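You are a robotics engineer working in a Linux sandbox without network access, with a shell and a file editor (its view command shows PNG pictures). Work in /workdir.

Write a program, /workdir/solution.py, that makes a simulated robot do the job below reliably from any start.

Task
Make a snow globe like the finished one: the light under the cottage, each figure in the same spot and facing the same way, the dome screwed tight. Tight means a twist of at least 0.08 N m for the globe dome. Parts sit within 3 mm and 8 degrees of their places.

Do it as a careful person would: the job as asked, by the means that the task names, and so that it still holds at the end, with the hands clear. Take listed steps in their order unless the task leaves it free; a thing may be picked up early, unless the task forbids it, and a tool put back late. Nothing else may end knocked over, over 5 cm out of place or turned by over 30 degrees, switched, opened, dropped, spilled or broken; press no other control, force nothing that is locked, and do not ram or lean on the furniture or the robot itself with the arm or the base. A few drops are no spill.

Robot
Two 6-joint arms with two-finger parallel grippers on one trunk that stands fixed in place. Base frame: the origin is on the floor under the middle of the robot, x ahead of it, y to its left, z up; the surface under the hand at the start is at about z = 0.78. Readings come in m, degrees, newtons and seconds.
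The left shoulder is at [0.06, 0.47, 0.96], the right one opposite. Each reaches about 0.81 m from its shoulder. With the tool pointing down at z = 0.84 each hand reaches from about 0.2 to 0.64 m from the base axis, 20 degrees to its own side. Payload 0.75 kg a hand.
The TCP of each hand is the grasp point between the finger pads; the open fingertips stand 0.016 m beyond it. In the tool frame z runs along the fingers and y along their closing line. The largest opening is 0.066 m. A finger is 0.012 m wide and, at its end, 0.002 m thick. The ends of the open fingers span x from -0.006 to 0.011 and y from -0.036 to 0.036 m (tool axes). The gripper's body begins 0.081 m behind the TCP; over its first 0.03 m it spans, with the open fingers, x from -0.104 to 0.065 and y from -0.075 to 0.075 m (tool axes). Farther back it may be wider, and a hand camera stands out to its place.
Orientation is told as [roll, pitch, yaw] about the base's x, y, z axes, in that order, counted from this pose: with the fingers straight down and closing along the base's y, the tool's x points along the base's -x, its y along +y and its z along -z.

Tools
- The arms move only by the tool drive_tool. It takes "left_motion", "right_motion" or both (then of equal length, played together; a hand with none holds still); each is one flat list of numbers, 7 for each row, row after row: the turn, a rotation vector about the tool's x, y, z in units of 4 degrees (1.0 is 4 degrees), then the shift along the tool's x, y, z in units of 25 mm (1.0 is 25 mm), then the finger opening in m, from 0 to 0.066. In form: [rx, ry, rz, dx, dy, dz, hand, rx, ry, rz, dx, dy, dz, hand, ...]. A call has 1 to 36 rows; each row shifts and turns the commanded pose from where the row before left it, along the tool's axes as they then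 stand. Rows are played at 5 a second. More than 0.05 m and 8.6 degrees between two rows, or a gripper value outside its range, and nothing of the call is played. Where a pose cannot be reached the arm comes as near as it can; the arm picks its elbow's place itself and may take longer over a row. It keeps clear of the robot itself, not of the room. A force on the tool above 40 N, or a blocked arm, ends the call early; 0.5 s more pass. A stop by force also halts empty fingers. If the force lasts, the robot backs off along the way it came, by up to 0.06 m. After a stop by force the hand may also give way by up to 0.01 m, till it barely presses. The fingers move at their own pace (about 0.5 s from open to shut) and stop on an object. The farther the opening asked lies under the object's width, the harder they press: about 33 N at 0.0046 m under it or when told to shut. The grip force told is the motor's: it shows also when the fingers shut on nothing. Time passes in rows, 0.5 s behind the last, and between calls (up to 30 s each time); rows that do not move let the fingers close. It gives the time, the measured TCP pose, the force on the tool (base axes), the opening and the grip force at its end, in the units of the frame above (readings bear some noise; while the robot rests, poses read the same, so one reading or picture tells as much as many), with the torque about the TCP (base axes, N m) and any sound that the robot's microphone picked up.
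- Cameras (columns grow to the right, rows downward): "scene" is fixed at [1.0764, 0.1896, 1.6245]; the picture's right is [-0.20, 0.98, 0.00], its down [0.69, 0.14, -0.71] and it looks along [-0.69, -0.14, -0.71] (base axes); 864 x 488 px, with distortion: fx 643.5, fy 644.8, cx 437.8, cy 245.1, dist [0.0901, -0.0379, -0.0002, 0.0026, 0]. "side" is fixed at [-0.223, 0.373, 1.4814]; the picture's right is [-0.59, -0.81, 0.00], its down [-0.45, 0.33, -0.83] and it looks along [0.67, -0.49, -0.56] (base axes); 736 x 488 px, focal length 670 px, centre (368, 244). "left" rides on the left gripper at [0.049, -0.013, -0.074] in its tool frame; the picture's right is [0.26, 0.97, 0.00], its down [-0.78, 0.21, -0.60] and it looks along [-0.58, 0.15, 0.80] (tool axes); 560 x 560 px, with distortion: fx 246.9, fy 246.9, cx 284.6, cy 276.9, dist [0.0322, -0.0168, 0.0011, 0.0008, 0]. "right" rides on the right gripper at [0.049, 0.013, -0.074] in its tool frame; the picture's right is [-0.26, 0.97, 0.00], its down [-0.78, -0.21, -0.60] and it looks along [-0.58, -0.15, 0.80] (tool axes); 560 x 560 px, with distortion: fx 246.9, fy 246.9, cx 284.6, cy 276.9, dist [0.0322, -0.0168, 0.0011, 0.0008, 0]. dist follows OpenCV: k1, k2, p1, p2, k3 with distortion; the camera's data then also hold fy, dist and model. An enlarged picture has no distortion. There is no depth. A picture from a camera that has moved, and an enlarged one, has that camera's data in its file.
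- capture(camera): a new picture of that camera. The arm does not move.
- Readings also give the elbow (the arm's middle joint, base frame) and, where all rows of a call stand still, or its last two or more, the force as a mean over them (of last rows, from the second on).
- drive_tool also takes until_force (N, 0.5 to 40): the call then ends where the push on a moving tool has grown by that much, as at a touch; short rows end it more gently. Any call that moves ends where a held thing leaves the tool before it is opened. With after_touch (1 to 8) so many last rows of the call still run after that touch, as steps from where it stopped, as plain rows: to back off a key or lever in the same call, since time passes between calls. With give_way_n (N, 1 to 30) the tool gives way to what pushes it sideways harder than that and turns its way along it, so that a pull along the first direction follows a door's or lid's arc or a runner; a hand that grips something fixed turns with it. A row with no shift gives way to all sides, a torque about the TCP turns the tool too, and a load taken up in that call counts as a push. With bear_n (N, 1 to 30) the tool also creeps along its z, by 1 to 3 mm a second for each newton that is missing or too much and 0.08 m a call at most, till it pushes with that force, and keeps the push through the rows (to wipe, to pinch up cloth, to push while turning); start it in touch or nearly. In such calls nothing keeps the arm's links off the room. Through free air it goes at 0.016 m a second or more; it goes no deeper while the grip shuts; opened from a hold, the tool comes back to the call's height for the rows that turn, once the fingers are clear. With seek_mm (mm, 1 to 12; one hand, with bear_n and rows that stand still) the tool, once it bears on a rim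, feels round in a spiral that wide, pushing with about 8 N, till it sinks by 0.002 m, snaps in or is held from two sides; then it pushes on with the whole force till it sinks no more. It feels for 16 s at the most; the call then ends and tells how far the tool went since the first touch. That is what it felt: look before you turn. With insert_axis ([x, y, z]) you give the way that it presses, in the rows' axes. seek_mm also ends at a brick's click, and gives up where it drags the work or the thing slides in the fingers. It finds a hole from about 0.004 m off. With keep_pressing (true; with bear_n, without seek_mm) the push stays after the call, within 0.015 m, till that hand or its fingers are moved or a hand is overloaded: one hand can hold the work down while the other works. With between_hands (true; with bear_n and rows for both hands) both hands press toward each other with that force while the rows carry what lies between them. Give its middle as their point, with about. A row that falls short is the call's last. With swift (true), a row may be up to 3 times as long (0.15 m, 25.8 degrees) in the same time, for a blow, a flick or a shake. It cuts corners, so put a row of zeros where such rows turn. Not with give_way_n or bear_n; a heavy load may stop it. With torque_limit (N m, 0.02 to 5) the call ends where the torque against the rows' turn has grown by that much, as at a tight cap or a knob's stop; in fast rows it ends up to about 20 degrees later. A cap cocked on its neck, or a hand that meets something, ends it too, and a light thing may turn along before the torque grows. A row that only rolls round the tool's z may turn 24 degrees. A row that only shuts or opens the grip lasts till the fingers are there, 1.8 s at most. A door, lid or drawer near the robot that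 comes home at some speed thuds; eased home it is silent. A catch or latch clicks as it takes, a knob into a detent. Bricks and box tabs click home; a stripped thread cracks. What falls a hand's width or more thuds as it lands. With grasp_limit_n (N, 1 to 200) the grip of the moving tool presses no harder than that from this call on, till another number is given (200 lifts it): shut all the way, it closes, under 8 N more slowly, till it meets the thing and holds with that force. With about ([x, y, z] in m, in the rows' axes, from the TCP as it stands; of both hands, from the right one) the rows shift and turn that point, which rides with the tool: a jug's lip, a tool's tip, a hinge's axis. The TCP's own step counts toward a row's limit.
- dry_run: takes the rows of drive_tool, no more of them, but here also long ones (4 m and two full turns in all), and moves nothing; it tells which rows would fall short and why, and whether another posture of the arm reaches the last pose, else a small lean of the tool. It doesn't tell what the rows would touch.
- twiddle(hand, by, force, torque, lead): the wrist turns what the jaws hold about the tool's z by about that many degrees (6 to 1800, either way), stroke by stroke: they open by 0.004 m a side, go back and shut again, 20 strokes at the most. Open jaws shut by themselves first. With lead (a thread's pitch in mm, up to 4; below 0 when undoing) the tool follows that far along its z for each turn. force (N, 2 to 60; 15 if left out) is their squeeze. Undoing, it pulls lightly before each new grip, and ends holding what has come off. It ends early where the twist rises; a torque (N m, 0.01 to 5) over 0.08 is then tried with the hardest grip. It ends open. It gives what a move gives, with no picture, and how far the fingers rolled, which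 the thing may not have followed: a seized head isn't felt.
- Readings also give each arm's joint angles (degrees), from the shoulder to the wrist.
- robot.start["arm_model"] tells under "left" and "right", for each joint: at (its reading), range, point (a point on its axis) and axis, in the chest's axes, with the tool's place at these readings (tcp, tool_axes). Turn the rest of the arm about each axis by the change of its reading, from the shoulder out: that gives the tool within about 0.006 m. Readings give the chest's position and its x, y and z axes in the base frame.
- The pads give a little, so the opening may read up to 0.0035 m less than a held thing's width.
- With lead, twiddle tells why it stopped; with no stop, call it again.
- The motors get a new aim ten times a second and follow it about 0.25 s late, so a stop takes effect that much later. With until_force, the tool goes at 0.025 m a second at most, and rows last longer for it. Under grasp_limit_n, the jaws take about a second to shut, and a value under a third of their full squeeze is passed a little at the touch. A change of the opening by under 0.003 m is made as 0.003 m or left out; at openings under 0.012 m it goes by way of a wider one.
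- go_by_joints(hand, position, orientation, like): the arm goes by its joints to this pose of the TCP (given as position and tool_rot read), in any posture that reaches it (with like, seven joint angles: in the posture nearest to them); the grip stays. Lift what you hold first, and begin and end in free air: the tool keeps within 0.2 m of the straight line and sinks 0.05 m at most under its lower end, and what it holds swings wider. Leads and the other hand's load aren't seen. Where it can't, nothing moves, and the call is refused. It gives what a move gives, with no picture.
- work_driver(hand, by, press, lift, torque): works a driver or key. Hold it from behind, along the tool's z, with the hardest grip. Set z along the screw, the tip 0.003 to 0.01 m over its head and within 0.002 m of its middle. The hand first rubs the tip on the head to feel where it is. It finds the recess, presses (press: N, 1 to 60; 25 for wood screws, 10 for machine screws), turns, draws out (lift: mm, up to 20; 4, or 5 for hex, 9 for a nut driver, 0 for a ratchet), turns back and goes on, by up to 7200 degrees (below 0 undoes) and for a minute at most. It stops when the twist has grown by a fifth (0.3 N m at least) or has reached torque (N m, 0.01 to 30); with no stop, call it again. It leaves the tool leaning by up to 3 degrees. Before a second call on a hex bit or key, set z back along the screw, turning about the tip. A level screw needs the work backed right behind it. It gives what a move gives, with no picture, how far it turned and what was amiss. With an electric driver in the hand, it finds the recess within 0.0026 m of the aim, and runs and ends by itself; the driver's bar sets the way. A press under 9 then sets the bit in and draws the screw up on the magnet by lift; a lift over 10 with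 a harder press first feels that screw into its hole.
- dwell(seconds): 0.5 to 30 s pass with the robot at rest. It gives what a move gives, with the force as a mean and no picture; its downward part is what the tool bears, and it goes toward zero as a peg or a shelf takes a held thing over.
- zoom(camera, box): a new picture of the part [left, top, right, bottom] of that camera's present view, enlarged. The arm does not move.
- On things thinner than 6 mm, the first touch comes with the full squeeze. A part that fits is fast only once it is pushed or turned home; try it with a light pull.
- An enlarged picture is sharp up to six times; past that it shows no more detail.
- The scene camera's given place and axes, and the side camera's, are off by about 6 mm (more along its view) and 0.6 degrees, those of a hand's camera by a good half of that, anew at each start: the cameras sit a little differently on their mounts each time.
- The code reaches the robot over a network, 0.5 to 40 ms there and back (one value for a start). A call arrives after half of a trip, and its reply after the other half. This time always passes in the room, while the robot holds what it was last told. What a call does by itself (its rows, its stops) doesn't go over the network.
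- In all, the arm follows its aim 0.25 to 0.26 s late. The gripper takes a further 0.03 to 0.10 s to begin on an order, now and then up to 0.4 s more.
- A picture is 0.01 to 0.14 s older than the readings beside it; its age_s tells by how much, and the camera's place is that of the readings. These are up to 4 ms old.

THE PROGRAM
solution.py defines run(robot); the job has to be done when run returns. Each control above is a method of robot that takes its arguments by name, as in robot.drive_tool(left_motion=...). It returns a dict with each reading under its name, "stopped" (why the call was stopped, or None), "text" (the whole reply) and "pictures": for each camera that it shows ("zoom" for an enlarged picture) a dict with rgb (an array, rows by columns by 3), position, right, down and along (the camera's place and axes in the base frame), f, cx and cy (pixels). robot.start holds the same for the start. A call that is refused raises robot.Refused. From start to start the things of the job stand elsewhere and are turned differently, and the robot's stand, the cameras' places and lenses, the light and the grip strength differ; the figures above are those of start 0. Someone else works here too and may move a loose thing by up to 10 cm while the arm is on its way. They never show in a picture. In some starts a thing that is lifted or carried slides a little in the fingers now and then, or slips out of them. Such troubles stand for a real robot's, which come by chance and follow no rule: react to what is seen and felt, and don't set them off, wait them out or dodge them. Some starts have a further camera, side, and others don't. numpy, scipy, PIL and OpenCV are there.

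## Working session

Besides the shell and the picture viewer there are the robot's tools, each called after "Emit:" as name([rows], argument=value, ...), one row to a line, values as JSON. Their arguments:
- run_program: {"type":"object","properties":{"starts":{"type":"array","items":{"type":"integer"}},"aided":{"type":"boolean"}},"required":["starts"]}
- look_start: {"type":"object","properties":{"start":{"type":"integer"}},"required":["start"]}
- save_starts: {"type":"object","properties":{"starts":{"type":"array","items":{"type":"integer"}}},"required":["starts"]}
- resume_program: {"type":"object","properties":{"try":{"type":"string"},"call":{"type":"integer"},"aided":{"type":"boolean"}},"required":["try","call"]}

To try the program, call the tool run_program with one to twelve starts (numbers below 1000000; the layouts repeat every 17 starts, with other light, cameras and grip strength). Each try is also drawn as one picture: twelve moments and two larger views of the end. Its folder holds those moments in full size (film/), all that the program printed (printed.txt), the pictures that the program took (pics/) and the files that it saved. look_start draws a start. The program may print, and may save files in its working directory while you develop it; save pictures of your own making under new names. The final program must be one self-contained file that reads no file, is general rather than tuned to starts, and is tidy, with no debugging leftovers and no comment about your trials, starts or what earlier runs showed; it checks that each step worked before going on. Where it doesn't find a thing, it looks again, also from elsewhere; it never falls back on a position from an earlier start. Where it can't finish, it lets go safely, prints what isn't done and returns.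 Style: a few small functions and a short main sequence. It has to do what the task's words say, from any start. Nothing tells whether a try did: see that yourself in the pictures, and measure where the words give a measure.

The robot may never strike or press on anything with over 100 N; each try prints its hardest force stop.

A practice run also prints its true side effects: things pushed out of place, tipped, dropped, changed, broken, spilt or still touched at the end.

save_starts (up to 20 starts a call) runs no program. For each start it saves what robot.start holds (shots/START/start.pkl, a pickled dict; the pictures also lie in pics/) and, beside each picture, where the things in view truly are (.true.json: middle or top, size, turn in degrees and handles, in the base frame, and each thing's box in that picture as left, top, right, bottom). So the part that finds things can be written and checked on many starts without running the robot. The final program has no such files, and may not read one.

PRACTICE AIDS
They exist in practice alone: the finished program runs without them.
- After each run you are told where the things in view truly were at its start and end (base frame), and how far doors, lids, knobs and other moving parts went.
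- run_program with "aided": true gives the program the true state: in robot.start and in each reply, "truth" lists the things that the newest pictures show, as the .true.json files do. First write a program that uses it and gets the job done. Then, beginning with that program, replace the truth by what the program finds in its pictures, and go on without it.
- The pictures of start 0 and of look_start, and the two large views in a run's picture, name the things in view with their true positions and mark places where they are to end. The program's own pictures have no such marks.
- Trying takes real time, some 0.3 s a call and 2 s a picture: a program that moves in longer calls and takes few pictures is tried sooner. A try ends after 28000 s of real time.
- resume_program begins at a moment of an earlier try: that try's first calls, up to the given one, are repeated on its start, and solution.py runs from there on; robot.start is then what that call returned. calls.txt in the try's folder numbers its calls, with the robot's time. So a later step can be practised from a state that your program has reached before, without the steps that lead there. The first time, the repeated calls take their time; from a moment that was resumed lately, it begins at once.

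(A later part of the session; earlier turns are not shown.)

```bash
cd /workdir; cat src/b_view.py src/c_kin.py
```

```text
# ---------------------------------------------------------------- pictures and pose fitting

TINTS = {  # ln(red / green), ln(blue / green), how far each may be off, and the range of brightness
    "white": (0, 0, 0.08, 0.1, 110, 999), "black": (0.04, -0.03, 0.18, 0.2, 1, 110), "hole": (0, 0, 9, 9, 1, 170),
    "red": (0.95, -0.03, 0.55, 0.2, 25, 999), "green": (-0.42, -0.33, 0.27, 0.26, 9, 999),
    "yellow": (0.12, -0.72, 0.16, 0.33, 80, 999), "gold": (0.15, -0.6, 0.16, 0.35, 45, 999),
    "tan": (0.13, -0.26, 0.12, 0.15, 45, 999), "pane": (0.1, -0.56, 0.18, 0.42, 60, 999),
    "brown": (0.3, -0.32, 0.26, 0.33, 9, 175), "wood": (0.2, -0.34, 0.12, 0.2, 55, 999)}


class View:
    """One picture with its camera, whose pose is `frame`."""

    def __init__(self, picture):
        self.rgb = cv2.GaussianBlur(np.asarray(picture["rgb"], np.float32), (0, 0), 0.7)
        self.frame = pose(picture["position"], np.c_[picture["right"], picture["down"], picture["along"]])
        self.f = np.array([picture["f"], picture.get("fy", picture["f"])])
        self.centre = np.array([picture["cx"], picture["cy"]])
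        self.k1, self.k2 = picture.get("dist", (0, 0))[:2]
        self.size = np.array(self.rgb.shape[1::-1])
        self.tints = {}

    @property
    def eye(self):
        return self.frame[:3, 3]

    def pixels(self, points):
        x, y, z = np.tensordot(self.frame[:3, :3], points - self.eye, (0, -1))
        z = z.clip(0.005)
        r = ((x * x + y * y) / (z * z)).clip(max=3)
        scale = (1 + self.k1 * r + self.k2 * r * r) / z
        return np.stack([self.centre[0] + self.f[0] * scale * x, self.centre[1] + self.f[1] * scale * y], -1)

    def pixel_size(self, point):
        return max((point - self.eye) @ self.frame[:3, 2], 0.02) / self.f[0]

    def shows(self, points, margin=2):
        uv = self.pixels(points)
        return ((uv > margin) & (uv < self.size - 1 - margin)).all(-1)

    def sample(self, image, points, border=cv2.BORDER_CONSTANT):
        """The image's values at a two-dimensional array of points in space."""
        uv = self.pixels(points).astype(np.float32) - 0.5
        return cv2.remap(image, uv[..., 0], uv[..., 1], cv2.INTER_LINEAR, borderMode=border)

    def tint(self, colour):
        """For each pixel: how well it suits the colour (0 to 1), and its own colour on a scale where 1 is a clear step."""
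        if colour not in self.tints:
            u, v, du, dv, dark, bright = TINTS[colour]
            r, g, b = np.log(self.rgb + 8).transpose(2, 0, 1)
            light = self.rgb.max(2) + 1
            miss = ((r - g - u) / du) ** 2 + ((b - g - v) / dv) ** 2
            suits = 1 / (1 + miss ** 3 + (dark / light) ** 8 + (light / bright) ** 8)
            self.tints[colour] = np.dstack([suits, np.sqrt(self.rgb) / 3])
        return self.tints[colour]


def enlarged(robot, camera, view, points, margin):
    """A new picture of the part of the camera's view that holds the points, with a margin (m) round them."""
    uv = view.pixels(points).clip(0, view.size)
    span = np.ptp(uv, axis=0) + 2 * margin / view.pixel_size(points.mean(0))
    half = view.size * np.clip((span / view.size).max(), 1 / 6, 1) / 2
    centre = ((uv.min(0) + uv.max(0)) / 2).clip(half, view.size - half)
    return robot.zoom(camera=camera, box=np.r_[centre - half, centre + half].round().tolist())["pictures"]["zoom"]


def pasted(pictures, size, scale):
    """One view, enlarged by scale, made of several pictures of the same camera."""
    whole = {key: value * scale if key in ("f", "cx", "cy") else value for key, value in pictures[0].items()}
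    canvas = np.zeros((round(size[1] * scale), round(size[0] * scale), 3), np.uint8)
    for part in pictures:
        s = whole["f"] / part["f"]
        shift = [whole[c] - s * part[c] + (s - 1) / 2 for c in ("cx", "cy")]
        cv2.warpAffine(part["rgb"], np.c_[s * np.eye(2), shift], canvas.shape[1::-1], canvas, borderMode=cv2.BORDER_TRANSPARENT)
    return View({**whole, "rgb": canvas})


def grid(reach, step, a=X, b=Y):
    s = np.arange(-round(reach / step), round(reach / step) + 1) * step
    return (s[:, None, None] * a + s[:, None] * b).reshape(-1, 3)


def match(view, shape, poses, shifts, grain, others=()):
    """Of all the poses, each shifted in all the ways, the one whose outline best parts its colours from the rest."""
    best = 0.0, poses[0]
    for T in poses:
        points, out, _, colours, crease = shape.outline(T, view.eye, others)
        score, total = np.zeros(len(shifts)), 0
        for colour in set(colours[~crease]):
            k = np.flatnonzero((colours == colour) & ~crease)
            weight, k = min(len(k), 40) ** 0.5, k[::len(k) // 40 + 1]
            inner, outer = (view.sample(view.tint(colour), points[k] + s * out[k] + shifts[:, None]) for s in (-grain, grain))
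            contrast = np.sqrt((inner - outer) ** 2 @ np.ones(4, np.float32)).clip(max=1)
            score += weight * np.log(0.02 + (inner[..., 0] * (0.2 + 0.8 * contrast)).mean(1))
            total += weight
        if total and np.exp(score.max() / total) > best[0]:
            best = np.exp(score.max() / total), pose(shifts[score.argmax()]) @ T
    return best


def edge_candidates(view, outline, reach):
    """For each outline point, offsets (m) of the picture's edges across it, and how well each suits."""
    points, out, along, colours, crease = outline
    pixel = view.pixel_size(points.mean(0))
    n = int(np.clip(reach / pixel, 4, 80)) + 3
    offsets = np.arange(-n, n + 1) * pixel
    across = points[:, None] + out[:, None] * offsets[:, None]
    rgb = np.mean([view.sample(view.rgb, across + s * pixel * along[:, None], cv2.BORDER_REPLICATE) for s in (-1.5, 0, 1.5)], 0)
    slope = norm(rgb[:, 2:] - rgb[:, :-2], axis=2) / np.sqrt(rgb[:, 1:-1].mean(2) + 20)
    before, mid, after = slope[:, 1:-3], slope[:, 2:-2], slope[:, 3:-1]
    shift = 0.5 * (before - after) / np.minimum(before - 2 * mid + after, -1e-6)
    sharp = (mid - 0.5 * (slope[:, :-4] + slope[:, 4:])).clip(0) * ((mid > before) & (mid >= after))
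    tint = np.zeros(across.shape[:2])
    for colour in set(colours):
        tint[colours == colour] = view.sample(view.tint(colour), across[colours == colour])[..., 0]
    inner, outer = tint[:, :-6], tint[:, 6:]
    suits = np.where(crease[:, None], np.maximum(inner, outer), inner * (1 - 0.3 * outer))
    return offsets[3:-3] + pixel * shift.clip(-0.5, 0.5), sharp ** 2 / (sharp ** 2 + 0.3 ** 2) * (0.1 + 0.9 * suits), pixel


def refine(view, shape, T, spread, reach=2 * MM, others=()):
    """Fit the shape's pose to the picture's edges. `spread` is how far T may be off (mm x 3, degrees x 3).
    Gives the pose and the share of its outline that was found."""
    start, share = T, 0.0
    prior = np.diag((np.array(spread) * np.r_[MM, MM, MM, np.radians([1, 1, 1])]) ** -2.0)
    for width in reach * np.array([1, 0.6, 0.3, 0.12, 0.05]):
        outline = shape.outline(T, view.eye, others)
        outline = [a[view.shows(outline[0])] for a in outline]
        points, out, crease = outline[0], outline[1], outline[4]
        if (~crease).sum() < 12:
            return start, 0.0
        offsets, weight, pixel = edge_candidates(view, outline, 2 * width)
        J = np.c_[out, np.cross(points - T[:3, 3], out)]
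        step, drift = np.zeros(6), step_to(start, T)
        for sigma in np.maximum(width * np.linspace(0.7, 0.35, 6), 0.8 * pixel):
            w = weight * np.exp(-0.5 * ((offsets - (J @ step)[:, None]) / sigma) ** 2)
            w /= (w.sum(1, keepdims=True) + 0.15) * (sigma + 0.1 * MM) ** 2 * len(points) / 100
            step = np.linalg.solve(J.T @ (J * w.sum(1)[:, None]) + prior, J.T @ (w * offsets).sum(1) - prior @ drift)
        T = nudged(T, step)
        near = abs(offsets - (J @ step)[:, None]) < pixel + 0.15 * MM
        share = (weight * near).max(1)[~crease].mean()
    return T, share


# ---------------------------------------------------------------- finding things

Kind = collections.namedtuple("Kind", "colour grain yaws lying")
KINDS = {  # telling colour, search step, yaws to try, and how else it may lie (turns about its x and y)
    "sample": Kind("gold", 2.5 * MM, [0], []),
    "plinth": Kind("white", 2.5 * MM, range(0, 360, 6), []),
    "dome": Kind("gold", 2.5 * MM, [0], []),
    "board": Kind("wood", 3 * MM, range(0, 180, 6), []),
    "cottage": Kind("red", 1.5 * MM, range(0, 180, 10), [(137.4, 0), (85.6, 0), (0, 87.8)]),
    "tall fir": Kind("green", 1.5 * MM, [0], [(0, 97.1)]),
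    "small fir": Kind("green", 1.5 * MM, [0], [(0, 99.9)]),
    "lantern": Kind("yellow", 1.2 * MM, [0], [(0, 90)]),
    "deer": Kind("brown", 1.2 * MM, range(0, 360, 10), [(90, 0), (-90, 0)]),
    "light": Kind("yellow", 1.2 * MM, [0], [(0, 90)])}


def resting(name, xy, level, lying=(0, 0), yaw=0):
    """The pose of a thing that rests at this level with its middle over xy."""
    T = turn(Z, yaw) @ turn(X, lying[0]) @ turn(Y, lying[1])
    corners = place(T, SHAPES[name].corners)
    return pose([*(xy - place(T, SHAPES[name].middle)[:2]), level - corners[:, 2].min()]) @ T


def facing(view, T):
    """The cottage's pose, turned round if the long wall in view shows that the window is on its other side."""
    for U in (T, T @ turn(Z, 180)):
        window = place(U, np.array([7, -14, 14]) * MM + grid(4 * MM, MM, X, Z))
        if unit(window[0] - view.eye) @ U[:3, 1] > 0.22:
            pane, wall = (view.sample(view.tint(colour), window[None])[..., 0].mean() for colour in ("pane", "red"))
            if pane > 0.3 or wall > 0.6:
                return U if pane > 0.3 else U @ turn(Z, 180)
    return T


def spun(name, T, degrees):
    """The thing's pose turned about the upright through its middle."""
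    middle = place(T, SHAPES[name].middle)
    return pose(middle) @ turn(Z, degrees) @ pose(-middle) @ T


# ---------------------------------------------------------------- arm kinematics

UPPER, FOREARM, HAND, WIDEST = 0.3059, 0.3, 0.2, 0.066
LIMITS = np.array([[-170, -170, 26, -130, 12, -168], [170, -11, 150, 130, 122, 168]])      # well inside the joints' ranges
DOWN = np.diag([-1.0, 1, -1, 1])
ALONG_HAND = pose(R=[[0, 0, 1], [0, 1, 0], [-1, 0, 0]])


def forward(shoulder, q):
    """The tool's pose for the angles (degrees) of waist, upper arm, elbow, forearm roll, wrist and hand roll."""
    return (pose(shoulder) @ turn(Z, q[0]) @ turn(Y, q[1]) @ pose(X * UPPER) @ turn(Y, q[2]) @ pose(X * FOREARM)
            @ turn(X, q[3]) @ turn(Y, q[4]) @ turn(X, q[5]) @ pose(X * HAND) @ ALONG_HAND)


def inverse(shoulder, T):
    """The joint angles for one or many tool poses, and the wrist's distance from the shoulder."""
    wrist = T[..., :3, 3] - HAND * T[..., :3, 2] - shoulder
    span = norm(wrist, axis=-1)
    waist = np.arctan2(wrist[..., 1], wrist[..., 0])
    elbow = np.arccos(((span ** 2 - UPPER ** 2 - FOREARM ** 2) / (2 * UPPER * FOREARM)).clip(-1, 1))
    upper = -np.arcsin(wrist[..., 2] / span) - np.arctan2(FOREARM * np.sin(elbow), UPPER + FOREARM * np.cos(elbow))
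    fore = Rotation.from_euler("ZY", np.stack([waist, upper + elbow], -1)).as_matrix()
    W = np.swapaxes(fore, -1, -2) @ T[..., :3, :3] @ ALONG_HAND[:3, :3].T
    q = [waist, upper, elbow, np.arctan2(W[..., 1, 0], -W[..., 2, 0]), np.arccos(W[..., 0, 0].clip(-1, 1)),
         np.arctan2(W[..., 0, 1], W[..., 0, 2])]
    return np.degrees(np.stack(q, -1)), span


def tool_pose(position, yaw, lean=0.0):
    """Fingers down, turned by yaw and leaning forward (away from the camera's side) by lean."""
    return pose(position) @ turn(Z, yaw) @ turn(Y, -lean) @ DOWN
```

```bash
cd /workdir; cat src/d_arm.py src/e_plan.py
```

```text
# ---------------------------------------------------------------- one arm

class Trouble(Exception):
    """A step did not work out."""


LAG = np.array([[-0.12, -1.6, -0.7, -0.25, -0.4, -0.2],     # command minus reading of a joint that turns down
                [0.12, 0.6, 0.45, 0.2, 0.25, 0.2]])          # and of one that turns up, in degrees


class Arm:
    """Steers one arm by its joints, making up for their friction and for the errors of their readings."""

    def __init__(self, robot, side):
        self.robot, self.side = robot, side
        chest = pose(robot.start["chest position"], np.transpose(robot.start["chest axes"]))
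        self.base = place(chest, np.array(robot.start["arm_model"][side]["point"][1]))
        self.shoulder = self.base.copy()                        # where it is in the scene camera's reckoning
        self.offsets = np.zeros(6)                              # true minus read joint angles
        self.doubt = np.diag([1.0, 0.7, 0.7, 2.5, 2.0, 1.5]) ** 2
        self.camera_shift = np.zeros(3)                         # true minus given place, in tool axes
        self.way = np.zeros(6, int)
        self.trim = np.zeros(3)                                 # how far beyond a pose it has to aim
        self.opening = WIDEST
        self.load, self.held = None, None                       # the part in the fingers and its pose in the tool's frame
        self.ready = False
        self.note(robot.start)
        self.aim = self.read.copy()
        self.lens = View(robot.start["pictures"][side])
        self.mount = inv(self.tool) @ self.lens.frame

    def note(self, reply):
        R = Rotation.from_euler("xyz", reply[self.side + "_tool_rot"], degrees=True).as_matrix()
        self.read = inverse(self.base, pose(reply[self.side + "_position"], R) @ DOWN)[0]
        self.gap = reply[self.side + "_grip_width"]
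        self.reply = reply

    @property
    def joints(self):
        return self.read + self.offsets

    @property
    def tool(self):
        return forward(self.shoulder, self.joints)

    def screens(self):
        """What the hand hides from its camera."""
        return [(fingers(self.gap), self.tool)] + ([(SHAPES[self.load], self.tool @ self.held)] if self.load else [])

    def play(self, aims, pace=1.0, **options):
        """Lead the command through these joint angles; a stop by the robot raises Trouble."""
        rows = []
        for aim in aims:
            line = [forward(self.shoulder, q) for q in np.linspace(self.aim, aim, 9)]
            steps = np.array([step_to(a, b) for a, b in zip(line, line[1:])])
            count = 8 * max(norm(steps[:, :3], axis=1).max() / 0.04, norm(steps[:, 3:], axis=1).max() / 0.14) / pace
            line = [forward(self.shoulder, q) for q in np.linspace(self.aim, aim, int(count) + 2)]
            for step in (inv(a) @ b for a, b in zip(line, line[1:])):
                rows.append([*np.degrees(rotvec(step)) / 4, *step[:3, 3] / 0.025, self.opening])
            self.aim = np.array(aim)
        for k in range(0, len(rows), 36):
            motion = {self.side + "_motion": np.ravel(rows[k:k + 36]).tolist()}
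            self.note(self.robot.drive_tool(**motion, **options))
            if self.reply["stopped"] or "out of reach" in self.reply["text"]:
                self.aim = self.read.copy()
                raise Trouble(f"the {self.side} arm was stopped: {self.reply['stopped'] or 'out of reach'}")

    def follow(self, path, pace=1.0):
        """Go from the first of these true joint angles through the rest, taking up each joint's friction before it turns."""
        aims, here = [], path[0] - self.offsets
        for there in np.clip(path[1:], LIMITS[0] - 4, LIMITS[1] + 4) - self.offsets:
            self.way = np.where(abs(there - here) > 0.03, there > here, self.way).astype(int)
            lag = LAG[self.way, range(6)]
            if abs(here + lag - (aims or [self.aim])[-1]).max() > 0.2:
                aims.append(here + lag)
            aims.append(there + lag)
            here = there
        self.play(aims + aims[-1:], pace)

    def glide(self, *stops, pace=0.4):
        """Go through these poses in straight lines."""
        start = pose(self.trim) @ self.tool
        path = [inverse(self.shoulder, start)[0]]
        for T in stops:
            T = pose(self.trim) @ T
            step = step_to(start, T)
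            shares = np.linspace(0, 1, int(norm(step[:3]) / 0.02) + 2)[1:]
            path += [inverse(self.shoulder, nudged(start, s * step))[0] for s in shares]
            start = T
        self.follow(path, pace)

    def alight(self, T, within, tries=5, hop=6 * MM):
        """Come down to a pose in free air, again and again until the tool rests near enough to it."""
        for _ in range(tries):
            self.glide(raised(T, hop), T, pace=0.15)
            miss = (T - self.tool)[:3, 3]
            self.trim = (self.trim + 0.6 * miss).clip(-7 * MM, np.array([7, 7, 14]) * MM)
            if norm(miss * [1, 1, 0.45]) < within:
                return

    def grip(self, opening, **options):
        self.opening = float(np.clip(opening, 0, WIDEST))
        self.play([self.aim] * 3, **options)

    def relax(self):
        """Stop pushing in any direction."""
        self.play([self.read + LAG.mean(0)])

    def look(self, points, margin):
        """A picture from the hand's camera, enlarged round the points."""
        camera = self.tool @ pose(self.camera_shift)
        self.lens.frame = camera @ self.mount
        view = View(enlarged(self.robot, self.side, self.lens, points, margin))
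        view.frame = camera @ inv(forward(self.base, self.read)) @ view.frame
        return view

    def find_fingers(self):
        """Learn where the camera truly sits from how it sees the fingers."""
        shots, fits = [], []
        for opening in (0.042, 0.054, WIDEST):
            self.grip(opening)
            view = self.look(self.tool[None, :3, 3], 0.055)
            view.frame = inv(self.tool) @ view.frame
            shots.append((view, fingers(self.gap, 1)))
        spread, (right, down, along) = (4, 4, 4, 0.3, 0.3, 0.3), view.frame[:3, :3].T
        for shot, distance in itertools.product(shots, np.arange(-10, 11, 2.5) * MM):
            T = match(*shot, [pose(distance * along)], grid(12 * MM, MM, right, down), MM)[1]
            fits.append(refine(*shot, T, spread, 2 * MM))
        best = max(fits, key=lambda fit: fit[1])[0]
        self.camera_shift -= np.median([refine(*shot, best, spread, MM)[0][:3, 3] for shot in shots], 0)

    def calibrate(self, T):
        """Learn the joints' offsets from a thing, seen at pose T, that truly stands level on the table."""
        own = inv(self.tool) @ T
        miss = lambda q: (forward(self.shoulder, q) @ own)[[0, 1, 2], [2, 2, 3]] - [0, 0, TABLE]
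        H = np.array([miss(self.joints + 0.1 * e) - miss(self.joints) for e in np.eye(6)]).T / 0.1
        self.doubt += 0.1 ** 2 * np.eye(6)
        gain = self.doubt @ H.T @ inv(H @ self.doubt @ H.T + np.diag([0.005, 0.005, 0.5 * MM]) ** 2)
        self.offsets -= gain @ miss(self.joints)
        self.doubt -= gain @ H @ self.doubt
        return self.tool @ own


# ---------------------------------------------------------------- planning

RISE, PLAY = 85 * MM, 12 * MM      # how high the hand hovers over its work, and how much wider than a part it opens
RELAY = 6.0                        # what setting a part down on the way costs
ROUND = ("light", "tall fir", "small fir", "lantern", "dome")
GLASS = Shape(*[("glass", lathe((r, 0), (r, z), sides=18)) for r, z in ((61, 92), (52, 108), (38, 122))], spacing=99)
BODY = np.array([[x, y, -98, 19] for x in np.linspace(-88, 52, 6) for y in np.linspace(-58, 58, 5)]
                + [[0, 0, z, 42] for z in (-140, -170, -200)] + [[49, 0, -80, 20]]) * MM


class Room:
    """The things as a height map that tells how much free space there is beside any point."""

    def __init__(self, bodies):
        self.prisms = [place(T, np.array(corners) * MM) for shape, T in bodies for _, corners in shape.pieces]
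        height = np.full((900, 450), TABLE, np.float32)
        for corners in sorted(self.prisms, key=lambda c: c[:, 2].max()):
            cv2.fillConvexPoly(height, cv2.convexHull(self.cells(corners)), round(corners[:, 2].max(), 3))
        self.levels = np.unique(height)
        self.gaps = np.array([np.uint8(2 * cv2.distanceTransform(np.uint8(height < level), cv2.DIST_L2, 3).clip(0, 125))
                              for level in [*self.levels, 9]])

    @staticmethod
    def cells(points):
        return np.round((points[..., :2] + [0, 0.9]) / (2 * MM)).clip(0, [449, 899]).astype(np.int32)

    def clearance(self, centres, radii, headroom):
        """The least gap (mm) beside any ball of each set of balls."""
        cell = self.cells(centres)
        level = np.searchsorted(self.levels, centres[..., 2] - radii - headroom)
        return (self.gaps[level, cell[..., 1], cell[..., 0]] - radii / MM).min(-1)


def arm_balls(arm, tools, gap, load=np.zeros((0, 3))):
    """Balls that cover fingers, hand, forearm and load at each of the tool's poses."""
    balls = [*BODY, *np.c_[load, np.zeros(len(load))]]
    for z in (16, 13, 9, 4, -2, -9, -17, -25, -40, -55, -70):
        a, b, c, d = (np.interp(-z, -FINGER[:, 0], column) for column in FINGER[:, 1:].T)
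        r = (d - c) / 2
        balls += [np.array([x, side * (gap / MM / 2 + c + r), min(z, 16 - r), r]) * MM
                  for x in np.linspace(a + r, b - r, 3) for side in (-1, 1)]
    balls = np.array(balls)
    waist, upper = np.radians(inverse(arm.shoulder, tools)[0][:, :2].T)
    elbow = arm.shoulder + UPPER * np.c_[np.cos(waist) * np.cos(upper), np.sin(waist) * np.cos(upper), -np.sin(upper)]
    wrist = tools[:, :3, 3] - HAND * tools[:, :3, 2]
    forearm = np.linspace(elbow, wrist, 7, axis=1)
    hand = balls[:, :3] @ tools[:, :3, :3].transpose(0, 2, 1) + tools[:, None, :3, 3]
    return np.concatenate([hand, forearm], 1), np.r_[balls[:, 3], [35 * MM] * 7]


def strain(arm, room, tools, gap, heights=(0, 1, 0.5, 0.25, 0.1)):
    """How awkward each tool pose is, with the way straight up from it; infinite where it cannot be had."""
    cost = np.zeros(len(tools))
    for height in heights:
        k = np.flatnonzero(np.isfinite(cost))
        poses = raised(tools[k], height * RISE)
        q = inverse(arm.shoulder, poses)[0] if len(k) else np.zeros((0, 6))
        slack = np.minimum(q - LIMITS[0], LIMITS[1] - q).min(1)
        cost[k[slack <= 0]] = np.inf
        k, poses, slack = k[slack > 0], poses[slack > 0], slack[slack > 0]
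        if len(k) == 0:
            break
        free = room.clearance(*arm_balls(arm, poses, gap), 0.5 * MM)
        cost[k] = np.maximum(cost[k], np.where(free > 1.5, 8 / (slack + 2) + 12 / free.clip(1), np.inf))
    return cost


def lean_cost(tools):
    """How far from its best lean each tool pose is; infinite where it lies too flat."""
    lean = np.degrees(np.arctan2(-tools[..., 2, 0], -tools[..., 2, 2]))
    return np.where((abs(tools[..., 2, 1]) < 0.25) & (abs(lean) < 72), ((lean - 10) / 28) ** 2, np.inf)


def travel(arm, room, goal):
    """Swing the arm to the joint angles `goal`, no higher than it takes to pass over everything."""
    load = place(arm.held, SHAPES[arm.load].corners[::3]) if arm.load else np.zeros((0, 3))
    ends = [forward(arm.shoulder, q) for q in (arm.joints, goal)]
    for height in np.arange(min(T[2, 3] for T in ends), 1.2, 0.015):
        over = [inverse(arm.shoulder, raised(T, max(height - T[2, 3], 0)))[0] for T in ends]
        over = [(q + (end - q + 180) // 360 * 360).clip(*LIMITS) for q, end in zip(over, (arm.joints, goal))]
        tools = np.array([forward(arm.shoulder, q) for q in np.linspace(*over, 40)])
        if room.clearance(*arm_balls(arm, tools, max(arm.gap, arm.opening), load), 10 * MM).min() > 15:
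            break
    arm.follow([arm.joints, *over, goal], pace=0.6 if arm.load else 1.0)
    arm.aim += 0.4 * (arm.read + LAG[arm.way, range(6)] - arm.aim)      # the reckoning of the command drifts otherwise


GRIPS = {  # the closing line's direction, the width across it, and the x and z at which the pads go (mm)
    "light": [(0, 16, 0, 13)], "cottage": [(90, 38, 0, 22), (0, 31, 0, 22), (90, 36, 0, 11)],
    "tall fir": [(0, 25.8, 0, 20)], "small fir": [(0, 21.8, 0, 20)], "lantern": [(0, 14, 0, 17)],
    "deer": [(0, 8, -1, 30), (90, 21, -1, 25)], "dome": [(0, 26.2, 0, 129)]}
Move = collections.namedtuple("Move", "arm grasp width start goal final")


def grasp_pose(x, z, yaw, lean, beyond=5, across=3):
    """The tool's pose in a part's frame, with the finger tips reaching `beyond` mm past the point (x, 0, z)."""
    return tool_pose(np.array([x, 0, z]) * MM, yaw, lean) @ pose(np.array([-across, 0, beyond - 16]) * MM)


def grasps(name):
    """All the ways to hold a part: the tool's poses in its frame, the widths held, and how poor a hold each is."""
    flips = [0] if name in ROUND else [0, 180]
    rows = [(grasp_pose(x, z, yaw + flip, lean, beyond), width * MM, 2.0 * rank + 2.0 * (beyond < 5))
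            for rank, (yaw, width, x, z) in enumerate(GRIPS[name])
            for flip, lean, beyond in itertools.product(flips, range(-180, 180, 10), (5, 1.5))]
    return [np.array(column) for column in zip(*rows)]


def access(arm, room, name, rests):
    """For each resting pose and each grasp: the least cost, and the turn about a round part's axis that gives it."""
    holds, widths, _ = grasps(name)
    spins = np.array([turn(Z, a) for a in (range(0, 360, 15) if name in ROUND else [0])])
    tools = np.array(rests)[:, None, None] @ (spins @ holds[:, None])
    cost = lean_cost(tools)
    for width in set(widths):
        k = np.isfinite(cost) & (widths == width)[:, None]
        cost[k] += strain(arm, room, tools[k], width + PLAY)
    return cost.min(2), spins[cost.argmin(2)]


def relays(room, name):
    """Poses in which a part may be set down among the other things, to be taken again in another way."""
    (near, right, _), (far, left, _) = np.vstack(room.prisms).min(0), np.vstack(room.prisms).max(0)
    spots = [p for p in itertools.product(np.arange(near + 0.02, far - 0.03, 0.04), np.arange(right + 0.1, left + 0.1, 0.04))
             if room.clearance(np.array([[*p, TABLE]]), 0, -MM) > min(SHAPES[name].radius / MM, 60) + 15]
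    ways = [(lying, yaw) for lying in [(0, 0), *KINDS[name].lying]
            for yaw in ([0] if name in ROUND and lying == (0, 0) else range(0, 360, 45))]
    return [resting(name, np.array(spot), TABLE, *way) for spot in spots for way in ways]


def easiest(arm, room, goals):
    """Of these poses for the held part, the one that the arm brings it to most easily, or None."""
    spins = [turn(Z, a) for a in (range(0, 360, 15) if arm.load in ROUND else [0])]
    goals = np.array([goal @ spin for goal in goals for spin in spins])
    tools = goals @ inv(arm.held)
    cost = strain(arm, room, tools, arm.gap + PLAY) + lean_cost(tools)
    return goals[cost.argmin()] if np.isfinite(cost.min()) else None


def plan(arms, room, name, start, seat):
    """The first move of the easiest way that takes a part to its seat, by way of the table if need be."""
    holds, widths, poorness = grasps(name)
    rests = [start, raised(seat, 5 * MM if name == "light" else 0)]
    for direct in (True, False):
        rests += [] if direct else relays(room, name)
        costs, spins = (np.array(a) for a in zip(*[access(arm, room, name, rests) for arm in arms]))
        to_go = np.where(np.arange(len(rests)) == 1, 0, np.inf)
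        for _ in range(4):
            onward = costs + poorness + to_go[:, None]
            to_go[2:] = (costs + onward.min(1, keepdims=True)).min((0, 2))[2:] + RELAY
        total = costs[:, 0] + onward.min(1)
        if total.min() < RELAY + 2:
            break
    if not np.isfinite(total.min()):
        raise Trouble(f"neither hand has a way to bring the {name} to its place")
    a, g = np.unravel_index(total.argmin(), total.shape)
    n = onward[a, :, g].argmin()
    return Move(arms[a], holds[g], widths[g], start @ spins[a, 0, g], (seat if n == 1 else rests[n]) @ spins[a, n, g], n == 1)
```

```bash
cd /workdir; cat src/f_bench.py src/g_skills.py src/h_main.py
```

```text
# ---------------------------------------------------------------- what is where

PARKED = {"left": np.array([10.0, -105, 105, 0, 75, 0]), "right": np.array([-15.0, -105, 105, 0, 75, 0])}


class Bench:
    """The two arms, and the shapes and poses of the things on the table."""

    def __init__(self, robot):
        self.robot = robot
        self.arms = [Arm(robot, side) for side in PARKED]
        self.shapes, self.things, self.seated = dict(SHAPES), {}, []

    def seat(self, name):
        return self.things["plinth"] @ pose(np.array(SEATS[name]) * MM)

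    def take_in(self, name):
        """Count a part as seated; from now on it belongs to the plinth's shape."""
        pieces = [(colour, np.add(corners, SEATS[name])) for colour, corners in SHAPES[name].pieces]
        self.shapes["plinth"] = Shape(*self.shapes["plinth"].pieces, *pieces, spacing=1.5)
        self.things.pop(name, None)
        self.seated.append(name)

    def room(self, without=None):
        things = {name: T for name, T in self.things.items() if name != without}
        domed = {"dome": 0, "sample": 25 * MM}
        return Room([(self.shapes[name], T) for name, T in things.items()]
                    + [(GLASS, T @ pose(domed[name] * Z)) for name, T in things.items() if name in domed])

    def screens(self, name, T, eye):
        """The other things that may hide some of a thing at pose T from the eye."""
        ray, near = place(T, self.shapes[name].middle) - eye, []
        for other, U in self.things.items():
            to_other = place(U, self.shapes[other].middle) - eye
            aside = to_other - ray * np.clip(to_other @ ray / (ray @ ray), 0, 1)
            if other != name and norm(aside) < self.shapes[name].radius + self.shapes[other].radius:
                near.append((self.shapes[other], U))
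        return near

    def park(self):
        for arm in self.arms:
            if abs(arm.joints - PARKED[arm.side]).max() > 8:
                travel(arm, self.room(), PARKED[arm.side])


# ---------------------------------------------------------------- searching the table

AREA = np.dstack(np.broadcast_arrays(*np.ogrid[0.17:0.69:0.002, -0.66:0.42:0.002], TABLE))
BOARD_HOLES = np.array([(0, 35), (0, -35), (55, -35), (-55, 35)]) * MM


def patch(name):
    """The points of a thing that bear its telling colour."""
    shape, colour = SHAPES[name], KINDS[name].colour
    return shape.points[(shape.colours == colour) & (shape.points[:, 2] > 0.1 * (colour == "gold"))]


def blobs(view, name):
    """The points at which the thing's telling colour stands out, the strongest first."""
    spots, sigma = AREA + Z * patch(name)[:, 2].mean(), 0.7 * patch(name).std(0).mean() / (2 * MM)
    tint = view.sample(view.tint(KINDS[name].colour), spots)
    near, wide = (cv2.GaussianBlur(tint, (0, 0), s) for s in (sigma, 3 * sigma))
    heat = near[..., 0] * norm(near - wide, axis=2).clip(max=1)
    peaks = (heat == cv2.dilate(heat, np.ones((9, 9)))) & (heat > 0.02)
    return spots[peaks][np.argsort(-heat[peaks])]


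def ray_at(eye, point, z):
    return eye + (point - eye) * (z - eye[2]) / (point[..., 2:] - eye[2])


def settle(bench, name, T, eye):
    """Slide a thing along the line of sight onto what bears it."""
    corners = place(T, SHAPES[name].corners)
    foot = np.r_[corners[corners[:, 2] < corners[:, 2].min() + 2 * MM, :2].mean(0), corners[:, 2].min()]
    pegged = name not in RIMS and T[2, 2] > 0.9
    for base, rise, bears in (("plinth", 31.5 if name == "dome" else 36, lambda p: norm(p) < 48 * MM),
                              ("board", 6, lambda p: pegged and norm(BOARD_HOLES - p, axis=1).min() < 4.5 * MM),
                              ("board", 16, lambda p: (abs(p) < [0.083, 0.061]).all())):
        there = ray_at(eye, foot, TABLE + rise * MM)
        if name in SEATS and base in bench.things and bears(place(inv(bench.things[base]), there)[:2]):
            return pose(there - foot) @ T
    return pose(ray_at(eye, foot, TABLE) - foot) @ T


def in_line(name, poses, eye, spot):
    """The poses, moved over the table until the thing's telling colour is in line with the spot."""
    marks = np.array(poses)[:, :3] @ np.r_[patch(name).mean(0), 1]
    return [pose(ray_at(eye, spot, mark[2]) - mark) @ T for T, mark in zip(poses, marks)]


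def unexplained(bench, eye, spots):
    """Those of the spots whose colour does not come from a thing that is known already."""
    for name, T in bench.things.items():
        hides = lambda shape, U: shape.hides(place(inv(U), eye), place(inv(U), ray_at(eye, spots, spots[:, 2:] - 15 * MM)))
        taken = hides(SHAPES[name], T) & (name != "board")
        if name == "sample":
            taken |= hides(GLASS, raised(T, 25 * MM))
        if name == "plinth":
            taken &= norm(ray_at(eye, spots, TABLE + 36 * MM) - T[:3, 3], axis=1) > 0.06
            for part in bench.seated:
                taken |= hides(SHAPES[part], bench.seat(part))
        spots = spots[~taken]
    return spots


def examine(bench, name, view, poses, reach):
    """The share of a thing that is seen at its best fit near these poses, and that fit."""
    shape, grain = bench.shapes[name], KINDS[name].grain
    colours, T = match(view, shape, poses, grid(reach, 0.7 * grain), grain)
    T = settle(bench, name, T, view.eye)
    others = bench.screens(name, T, view.eye)
    T, share = refine(view, shape, T, (15, 15, 15, 0.5, 0.5, 6), 1.4 * grain, others)
    in_view = view.shows(shape.outline(T, view.eye, others)[0]).sum() / len(shape.outline(T, view.eye)[0])
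    return share * min(1.6 * in_view, 1) * min(colours / 0.35, 1) + 0.04 * (T[2, 2] > 0.9), settle(bench, name, T, view.eye)


def find(bench, name, view, look):
    """Search a wide view for a thing, and make sure of it in an enlarged picture."""
    shape, (_, grain, yaws, lying), eye = bench.shapes[name], KINDS[name], view.eye
    spots = unexplained(bench, eye, blobs(view, name))[:6 if name in ("plinth", "board") else 30]
    upright = [resting(name, np.zeros(2), TABLE, yaw=yaw) for yaw in yaws]
    fallen = [resting(name, np.zeros(2), TABLE, way, yaw) for way in lying for yaw in range(0, 360, 10)]
    reach = 1.2 * patch(name).std(0).max() + 8 * MM
    step, fits = max(1.4 * grain, reach / 10), [(0, None)]
    for poses in filter(None, (upright, fallen)):
        rough = [match(view, shape, in_line(name, poses[::2], eye, spot), grid(reach, step), step) for spot in spots]
        fits += [examine(bench, name, view, [spun(name, T, a) for a in (0, -5, 5, -10, 10)], 1.5 * step)
                 for _, T in sorted(rough, key=first)[-6:]]
        if max(fits, key=first)[0] > 0.55:
            break
    for share, T in sorted(fits, key=first)[:-4:-1]:
        if share > 0.2:
            close, spot = look(place(T, shape.corners), 20 * MM), place(T, patch(name).mean(0))
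            groups = [[T]] + [in_line(name, poses[k:k + 6], eye, spot) for poses in (upright, fallen) for k in range(0, len(poses), 6)]
            share, T = max((examine(bench, name, close, group, 4 * grain) for group in groups), key=first)
            if share > (0.44 if lying else 0.28):
                return facing(close, T) if name == "cottage" else T
    return None


def viewpoints(bench):
    """Wide views of the table, each with its way to enlarge: the scene camera's, then the hands' from several places."""
    scene = View(bench.robot.start["pictures"]["scene"])
    zoom = lambda points, margin: enlarged(bench.robot, "scene", scene, points, margin)
    tiles = [tile[::5, ::5].reshape(-1, 3) for strip in np.array_split(AREA, 2) for tile in np.array_split(strip, 3, 1)]
    pictures = [zoom(np.vstack(tiles), 1.0)] + [zoom(tile, 30 * MM) for tile in tiles]
    yield pasted(pictures, scene.size, 2.2), lambda points, margin: View(zoom(points, margin))
    for arm, ys in zip(bench.arms, [(0.2, 0.05), (-0.15, -0.35)]):
        for y in ys if not arm.load else ():
            spot = np.array([0.36, y, 1.03])
            travel(arm, bench.room(), inverse(arm.shoulder, tool_pose(spot, heading(spot - arm.shoulder), 30))[0])
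            yield arm.look(spot[None], 1.0), arm.look
        bench.park()


def survey(bench):
    """Bring the places of all things up to date."""
    bench.park()
    view = View(bench.robot.capture(camera="scene")["pictures"]["scene"])
    wanted = [name for name in KINDS if name not in [*bench.seated, *(arm.load for arm in bench.arms)]
              and not still_there(bench, name, view)]
    before = {name: bench.things.pop(name) for name in wanted if name in bench.things}
    for view, look in viewpoints(bench) if wanted else ():
        for name in wanted:
            T = None if name in bench.things else find(bench, name, view, look)
            if T is not None:
                moved = name not in before or norm((T - before[name])[:3] @ np.r_[SHAPES[name].middle, 1]) > 4 * MM
                bench.things[name] = T if moved else before[name]
        if all(name in bench.things for name in wanted):
            break


def still_there(bench, name, view):
    if name not in bench.things:
        return False
    T, grain = bench.things[name], 1.4 * KINDS[name].grain
    return match(view, bench.shapes[name], [T], grid(4 * MM, MM), grain, bench.screens(name, T, view.eye))[0] > 0.36


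# ---------------------------------------------------------------- close looks

def sight(bench, arm, name, reach, spread=(5, 5, 2, 0.8, 0.8, 4)):
    """Fit a resting thing in the hand's camera, and bring the arm's reckoning into line with it."""
    shape, grain, T = bench.shapes[name], KINDS[name].grain, bench.things[name]
    view = arm.look(np.vstack([place(U, s.corners) for s, U in [(shape, T), *arm.screens()[1:]]]), reach + 4 * MM)
    others = arm.screens() + bench.screens(name, T, view.eye)
    poses = [spun(name, T, a) for a in ((0, -4, 4, -8, 8) if reach > 10 * MM else [0])]
    found = match(view, shape, poses, grid(reach, min(grain, reach / 4)), grain, others)[1]
    found, share = refine(view, shape, found, spread, 1.4 * grain, others)
    if share < 0.25:
        del bench.things[name]
        raise Trouble(f"the {name} is not where it was")
    if arm.load:
        check_hold(arm, view, [(fingers(arm.gap), arm.tool), (shape, found)])
    camera = inv(arm.tool) @ view.frame
    if name == "cottage":
        found = facing(view, found)
    if name in ("plinth", "board") and share > 0.5:
        found = arm.calibrate(found)
    slip = (T - found)[:3, 3] * [1, 1, 0]
    if norm(slip) < 15 * MM or not arm.ready:
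        arm.shoulder += slip
        found = pose(slip) @ found
    bench.things[name] = found
    view.frame = arm.tool @ camera
    if T[:3, 0] @ found[:3, 0] < 0:
        raise Trouble(f"the {name} faces the other way")
    return view


def check_hold(arm, view, others):
    """Fit the held part anew, as it may have slid or turned between the fingers."""
    shape, tool = SHAPES[arm.load], arm.tool
    T, pad = tool @ arm.held, tool @ pose(np.array([3, 0, 11]) * MM)
    poses = [pad @ turn(Y, a) @ inv(pad) @ T for a in range(-24, 25, 4)]
    slid = match(view, shape, poses, grid(10 * MM, MM, tool[:3, 0], tool[:3, 2]), MM, others)[1]
    ray = unit(place(T, shape.middle) - view.eye)
    starts = [pose(d * MM * ray) @ U for U in (T, slid) for d in (0, -3, 3)]
    fits = [refine(view, shape, U, (2, 2, 2, 3, 3, 3), 1.5 * MM, others) for U in starts]
    moved = lambda U: norm(place(U, shape.corners) - place(T, shape.corners), axis=1).max()
    found, share = max(fits, key=lambda fit: fit[1] - min(20 * moved(fit[0]), 0.12))
    if share < 0.15:
        raise Trouble(f"the {arm.load} is not seen between the fingers")
    arm.held = inv(tool) @ (facing(view, found) if arm.load == "cottage" else found)


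def is_home(name, T, seat):
    """Whether a part at pose T sits in its seat."""
    off = inv(seat) @ T
    return norm(off[:3, 3]) < 2 * MM and angle(off[:3, 2], Z) < 4 and (name in ROUND or angle(off[:3, 0], X) < 6)


def check_seat(bench, arm, name):
    """See whether a part that was let go sits in its place."""
    view, seat = sight(bench, arm, "plinth", 6 * MM), bench.seat(name)
    others = arm.screens() + [(bench.shapes["plinth"], bench.things["plinth"])]
    T, share = refine(view, SHAPES[name], seat, (2, 2, 2, 3, 3, 3), 1.5 * MM, others)
    if share < 0.3 or not is_home(name, facing(view, T) if name == "cottage" else T, seat):
        raise Trouble(f"the {name} does not sit in its place")


def prepare(bench, arm):
    """Before an arm's first job, calibrate its camera and joints over a big, flat thing."""
    name = "board" if arm.side == "left" and "board" in bench.things else "plinth"
    centre = place(bench.things[name], SHAPES[name].middle)
    tools = np.array([tool_pose(centre + height * Z, heading(centre - arm.shoulder), lean)
                      for height in (0.12, 0.15, 0.2) for lean in range(12, 50, 4)])
    cost = strain(arm, bench.room(), tools, WIDEST, [0]) + 0.1 * np.arange(len(tools))
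    travel(arm, bench.room(), inverse(arm.shoulder, tools[cost.argmin()])[0].clip(*LIMITS))
    arm.find_fingers()
    sight(bench, arm, name, 50 * MM, (15, 15, 15, 5, 5, 5))
    sight(bench, arm, name, 8 * MM, (5, 5, 5, 2, 2, 4))
    arm.ready = True


# ---------------------------------------------------------------- moving parts

SQUEEZE = 20


def hover(bench, arm, T):
    travel(arm, bench.room(), inverse(arm.shoulder, raised(T, RISE + 20 * MM * (arm.load == "dome")))[0].clip(*LIMITS))


def pick(bench, name, move):
    """Take a part with the planned grasp and lift it."""
    arm = move.arm
    target = lambda height: raised(bench.things[name], height) @ move.grasp
    bench.things[name] = move.start
    arm.opening = min(move.width + 30 * MM, WIDEST)
    hover(bench, arm, target(0))
    sight(bench, arm, name, 22 * MM)
    arm.opening = move.width + PLAY
    arm.glide(target(RISE))
    arm.alight(target(15 * MM), 2 * MM, tries=2)
    sight(bench, arm, name, 4 * MM)
    arm.alight(target(0), MM, tries=4, hop=5 * MM)
    arm.grip(0, grasp_limit_n=SQUEEZE)
    T = bench.things.pop(name)
    if not -5 * MM < arm.gap - move.width < 3 * MM:
        raise Trouble(f"the fingers did not close on the {name}")
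    arm.load, arm.held = name, inv(arm.tool) @ T
    arm.glide(raised(arm.tool, 14 * MM), pace=0.08)
    arm.glide(raised(arm.tool, RISE - 14 * MM), pace=0.3)


def let_go(arm):
    """Open the fingers a little and lift them clear."""
    arm.relax()
    arm.load = None
    arm.grip(arm.gap + PLAY + MM)
    arm.glide(raised(arm.tool, 20 * MM), pace=0.2)


def set_down(bench, arm, goal):
    """Stand or lay the held part on the table."""
    target = lambda height: raised(goal, height) @ inv(arm.held)
    hover(bench, arm, target(0))
    arm.alight(target(14 * MM), 2 * MM, tries=2)
    check_hold(arm, arm.look(place(arm.tool @ arm.held, SHAPES[arm.load].corners), 10 * MM), arm.screens()[:1])
    arm.alight(target(6 * MM), 2 * MM, tries=1)
    arm.glide(target(-5 * MM), pace=0.05)
    bench.things[arm.load] = goal
    let_go(arm)
    arm.glide(raised(arm.tool, RISE - 20 * MM))


def insert(bench, arm, goal):
    """Put the held part into its place on the plinth, pecking until it goes in."""
    name, rim, spin = arm.load, RIMS.get(arm.load, 9.5) * MM, inv(bench.seat(arm.load)) @ goal
    target = lambda height: raised(bench.seat(name), height) @ spin @ inv(arm.held)
    height = lambda: (inv(bench.seat(name)) @ arm.tool @ arm.held)[2, 3]
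    hover(bench, arm, target(0))
    sight(bench, arm, "plinth", 25 * MM)
    if angle(arm.tool[:3, 1], target(0)[:3, 1]) > 45:
        raise Trouble(f"the {name} is held the wrong way round")
    for above in (RISE + 5 * MM, 45 * MM, rim + 6 * MM)[name != "dome":]:
        arm.alight(target(above), 1.5 * MM, tries=2)
        sight(bench, arm, "plinth", 4 * MM)
    for peck in range(14):
        aside = pose(turn(Z, 137 * peck)[:3, 0] * max(peck - 3, 0) ** 0.5 * 0.5 * MM)
        arm.alight(aside @ target(rim + 2.5 * MM), 0.7 * MM, tries=3, hop=4 * MM)
        arm.glide(raised(arm.tool, -height() + rim - 7 * MM), pace=0.08)
        sight(bench, arm, "plinth", 4 * MM)
        if height() < rim - 2 * MM:
            break
    else:
        raise Trouble(f"the {name} does not go into its place")
    if name != "dome":
        arm.glide(raised(arm.tool, -height() - 4 * MM), pace=0.08)
    let_go(arm)
    arm.grip(min(arm.opening + 20 * MM, WIDEST) if name in ("cottage", "dome") else arm.opening)
    if name == "dome":
        bench.things[name] = raised(bench.seat(name), THREAD)
    else:
        check_seat(bench, arm, name)
        bench.take_in(name)
    arm.glide(raised(arm.tool, RISE - 20 * MM))


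def recover(bench, arm):
    """After trouble, get the hand clear, with what it holds if that is still there."""
    if arm.load is None or arm.gap < 3 * MM or "left the tool" in (arm.reply["stopped"] or ""):
        arm.load = None
        arm.grip(arm.opening or arm.gap + PLAY)
    arm.glide(raised(arm.tool, np.clip(TABLE + 0.26 - arm.tool[2, 3], 0, RISE)), pace=0.3)


# ---------------------------------------------------------------- screwing the dome

TWIST_STEP, PRESS = 12, 16 * MM      # degrees between two readings of the twist; how far below the dome the hand aims


def stroke(bench):
    """The arm, the grasp on the dome's knob and the range of yaws that give the longest turn."""
    room, foot, options = bench.room("dome"), bench.things["dome"][:3, 3], []
    for arm, lean in itertools.product(bench.arms, (0, 6, 12, 18, 24, 30)):
        grasp = grasp_pose(0, 127, 0, lean, across=0)
        yaws = heading(foot - arm.shoulder) + np.arange(150, -151, -TWIST_STEP)
        tools = np.array([pose(foot) @ turn(Z, yaw) @ grasp for yaw in yaws])
        yaws = yaws[np.isfinite(strain(arm, room, tools, 42 * MM, (0, 0.2)))]
        yaws = max(np.split(yaws, np.flatnonzero(np.diff(yaws) < -1.5 * TWIST_STEP) + 1), key=len)
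        options.append((min(len(yaws), 12) - lean / 4 + len(yaws) / 100, arm, grasp, yaws))
    return max(options, key=first)[1:]


def twist(arm, poses, twists):
    """Turn the dome through the poses, pressing on it so that the plinth stays put.
    Ends early, with True, where the twist has risen well beyond the thread's friction."""
    arm.grip(0, grasp_limit_n=30)
    if abs(arm.gap - 25 * MM) > 4 * MM:
        raise Trouble("the fingers did not close on the dome's knob")
    arm.glide(raised(arm.tool, -PRESS), pace=0.2)
    for step in np.diff(inverse(arm.shoulder, poses)[0], axis=0):
        arm.play([arm.aim + step] * 2)
        twists.append(-arm.tool[:3, 2] @ arm.reply[arm.side + "_torque"] / -arm.tool[2, 2])
        rise = np.array(twists[-4:]) - np.median([0.07] * 9 + twists)
        if rise[-1] > 0.24 or (len(rise) == 4 and rise.min() > 0.1):
            return True
    return False


def screw(bench):
    """Turn the dome in strokes until it is tight, and see that it has gone all the way down."""
    arm, grasp, yaws = stroke(bench)
    if len(yaws) < 4:
        raise Trouble("neither hand can turn the dome")
    if not arm.ready:
        prepare(bench, arm)
    target = lambda yaw, above=0: pose(bench.things["dome"][:3, 3] + above * Z) @ turn(Z, yaw) @ grasp
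    twists, tight = [], False
    try:
        arm.opening = 50 * MM
        travel(arm, bench.room(), inverse(arm.shoulder, target(yaws[0], 20 * MM))[0])
        sight(bench, arm, "dome", 25 * MM)
        while not tight and len(twists) * TWIST_STEP < 900:
            arm.alight(target(yaws[0]), 1.2 * MM, tries=3)
            sight(bench, arm, "dome", 5 * MM)
            arm.alight(target(yaws[0]), 1.2 * MM, tries=2)
            tight = twist(arm, np.array([target(yaw, PITCH * (yaw - yaws[0]) / 360) for yaw in yaws]), twists)
            arm.relax()
            arm.grip(50 * MM)
            here = heading((arm.tool @ inv(grasp) @ turn(Z, -yaws.mean()))[:, 0]) + yaws.mean()
            arm.glide(*[target(yaw, 2 * MM) for yaw in yaws[::-1] if yaw > here - TWIST_STEP], pace=1)
            sight(bench, arm, "dome", 12 * MM)
    finally:
        recover(bench, arm)
    if not tight or (bench.things["dome"] - bench.seat("dome"))[2, 3] > 2.5 * MM:
        raise Trouble("the dome is not screwed down tight")
    bench.seated.append("dome")


# ---------------------------------------------------------------- the job

ORDER = ["light", "cottage", "deer", "small fir", "lantern", "tall fir", "dome"]


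def bring(bench, name):
    """Pick a part up and take it to its place, or one step nearer to it."""
    move = plan(bench.arms, bench.room(name), name, bench.things[name], bench.seat(name))
    spin = inv(bench.seat(name)) @ move.goal
    try:
        if not move.arm.ready:
            prepare(bench, move.arm)
        pick(bench, name, move)
        if move.final:
            insert(bench, move.arm, bench.seat(name) @ spin)
        else:
            set_down(bench, move.arm, move.goal)
    except Trouble:
        recover(bench, move.arm)
        raise


def unload(bench, arm, retry):
    """Get rid of a part that is still held after trouble: into its place if that is to be tried again, else onto the table."""
    room = bench.room()
    seat = easiest(arm, room, [bench.seat(arm.load)]) if retry and "plinth" in bench.things else None
    spot = easiest(arm, room, relays(room, arm.load)) if seat is None else None
    try:
        if seat is not None:
            insert(bench, arm, seat)
        elif spot is not None:
            set_down(bench, arm, spot)
    except Trouble:
        recover(bench, arm)
        raise


def advance(bench, name, attempt):
    """Look how things stand, and do what comes next for this part."""
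    survey(bench)
    holder = next((arm for arm in bench.arms if arm.load), None)
    if holder:
        unload(bench, holder, attempt % 3 > 0)
    elif name not in bench.things or "plinth" not in bench.things:
        raise Trouble(f"the {name} or the plinth is nowhere to be seen")
    elif name == "dome" and norm((bench.things[name] - bench.seat(name))[:3, 3]) < 15 * MM:
        screw(bench)
    else:
        bring(bench, name)


def run(robot):
    bench = Bench(robot)
    for name in ORDER:
        for attempt in range(10):
            try:
                advance(bench, name, attempt)
            except Trouble as trouble:
                print("Trying again:", trouble)
            if name in bench.seated:
                break
        else:
            break
    try:
        for arm in bench.arms:
            if arm.load:
                unload(bench, arm, False)
        bench.park()
    except Trouble as trouble:
        print(trouble)
    missing = [name for name in ORDER if name not in bench.seated]
    print("Not done: " + ", ".join(missing) if missing else "The snow globe is finished.")
```

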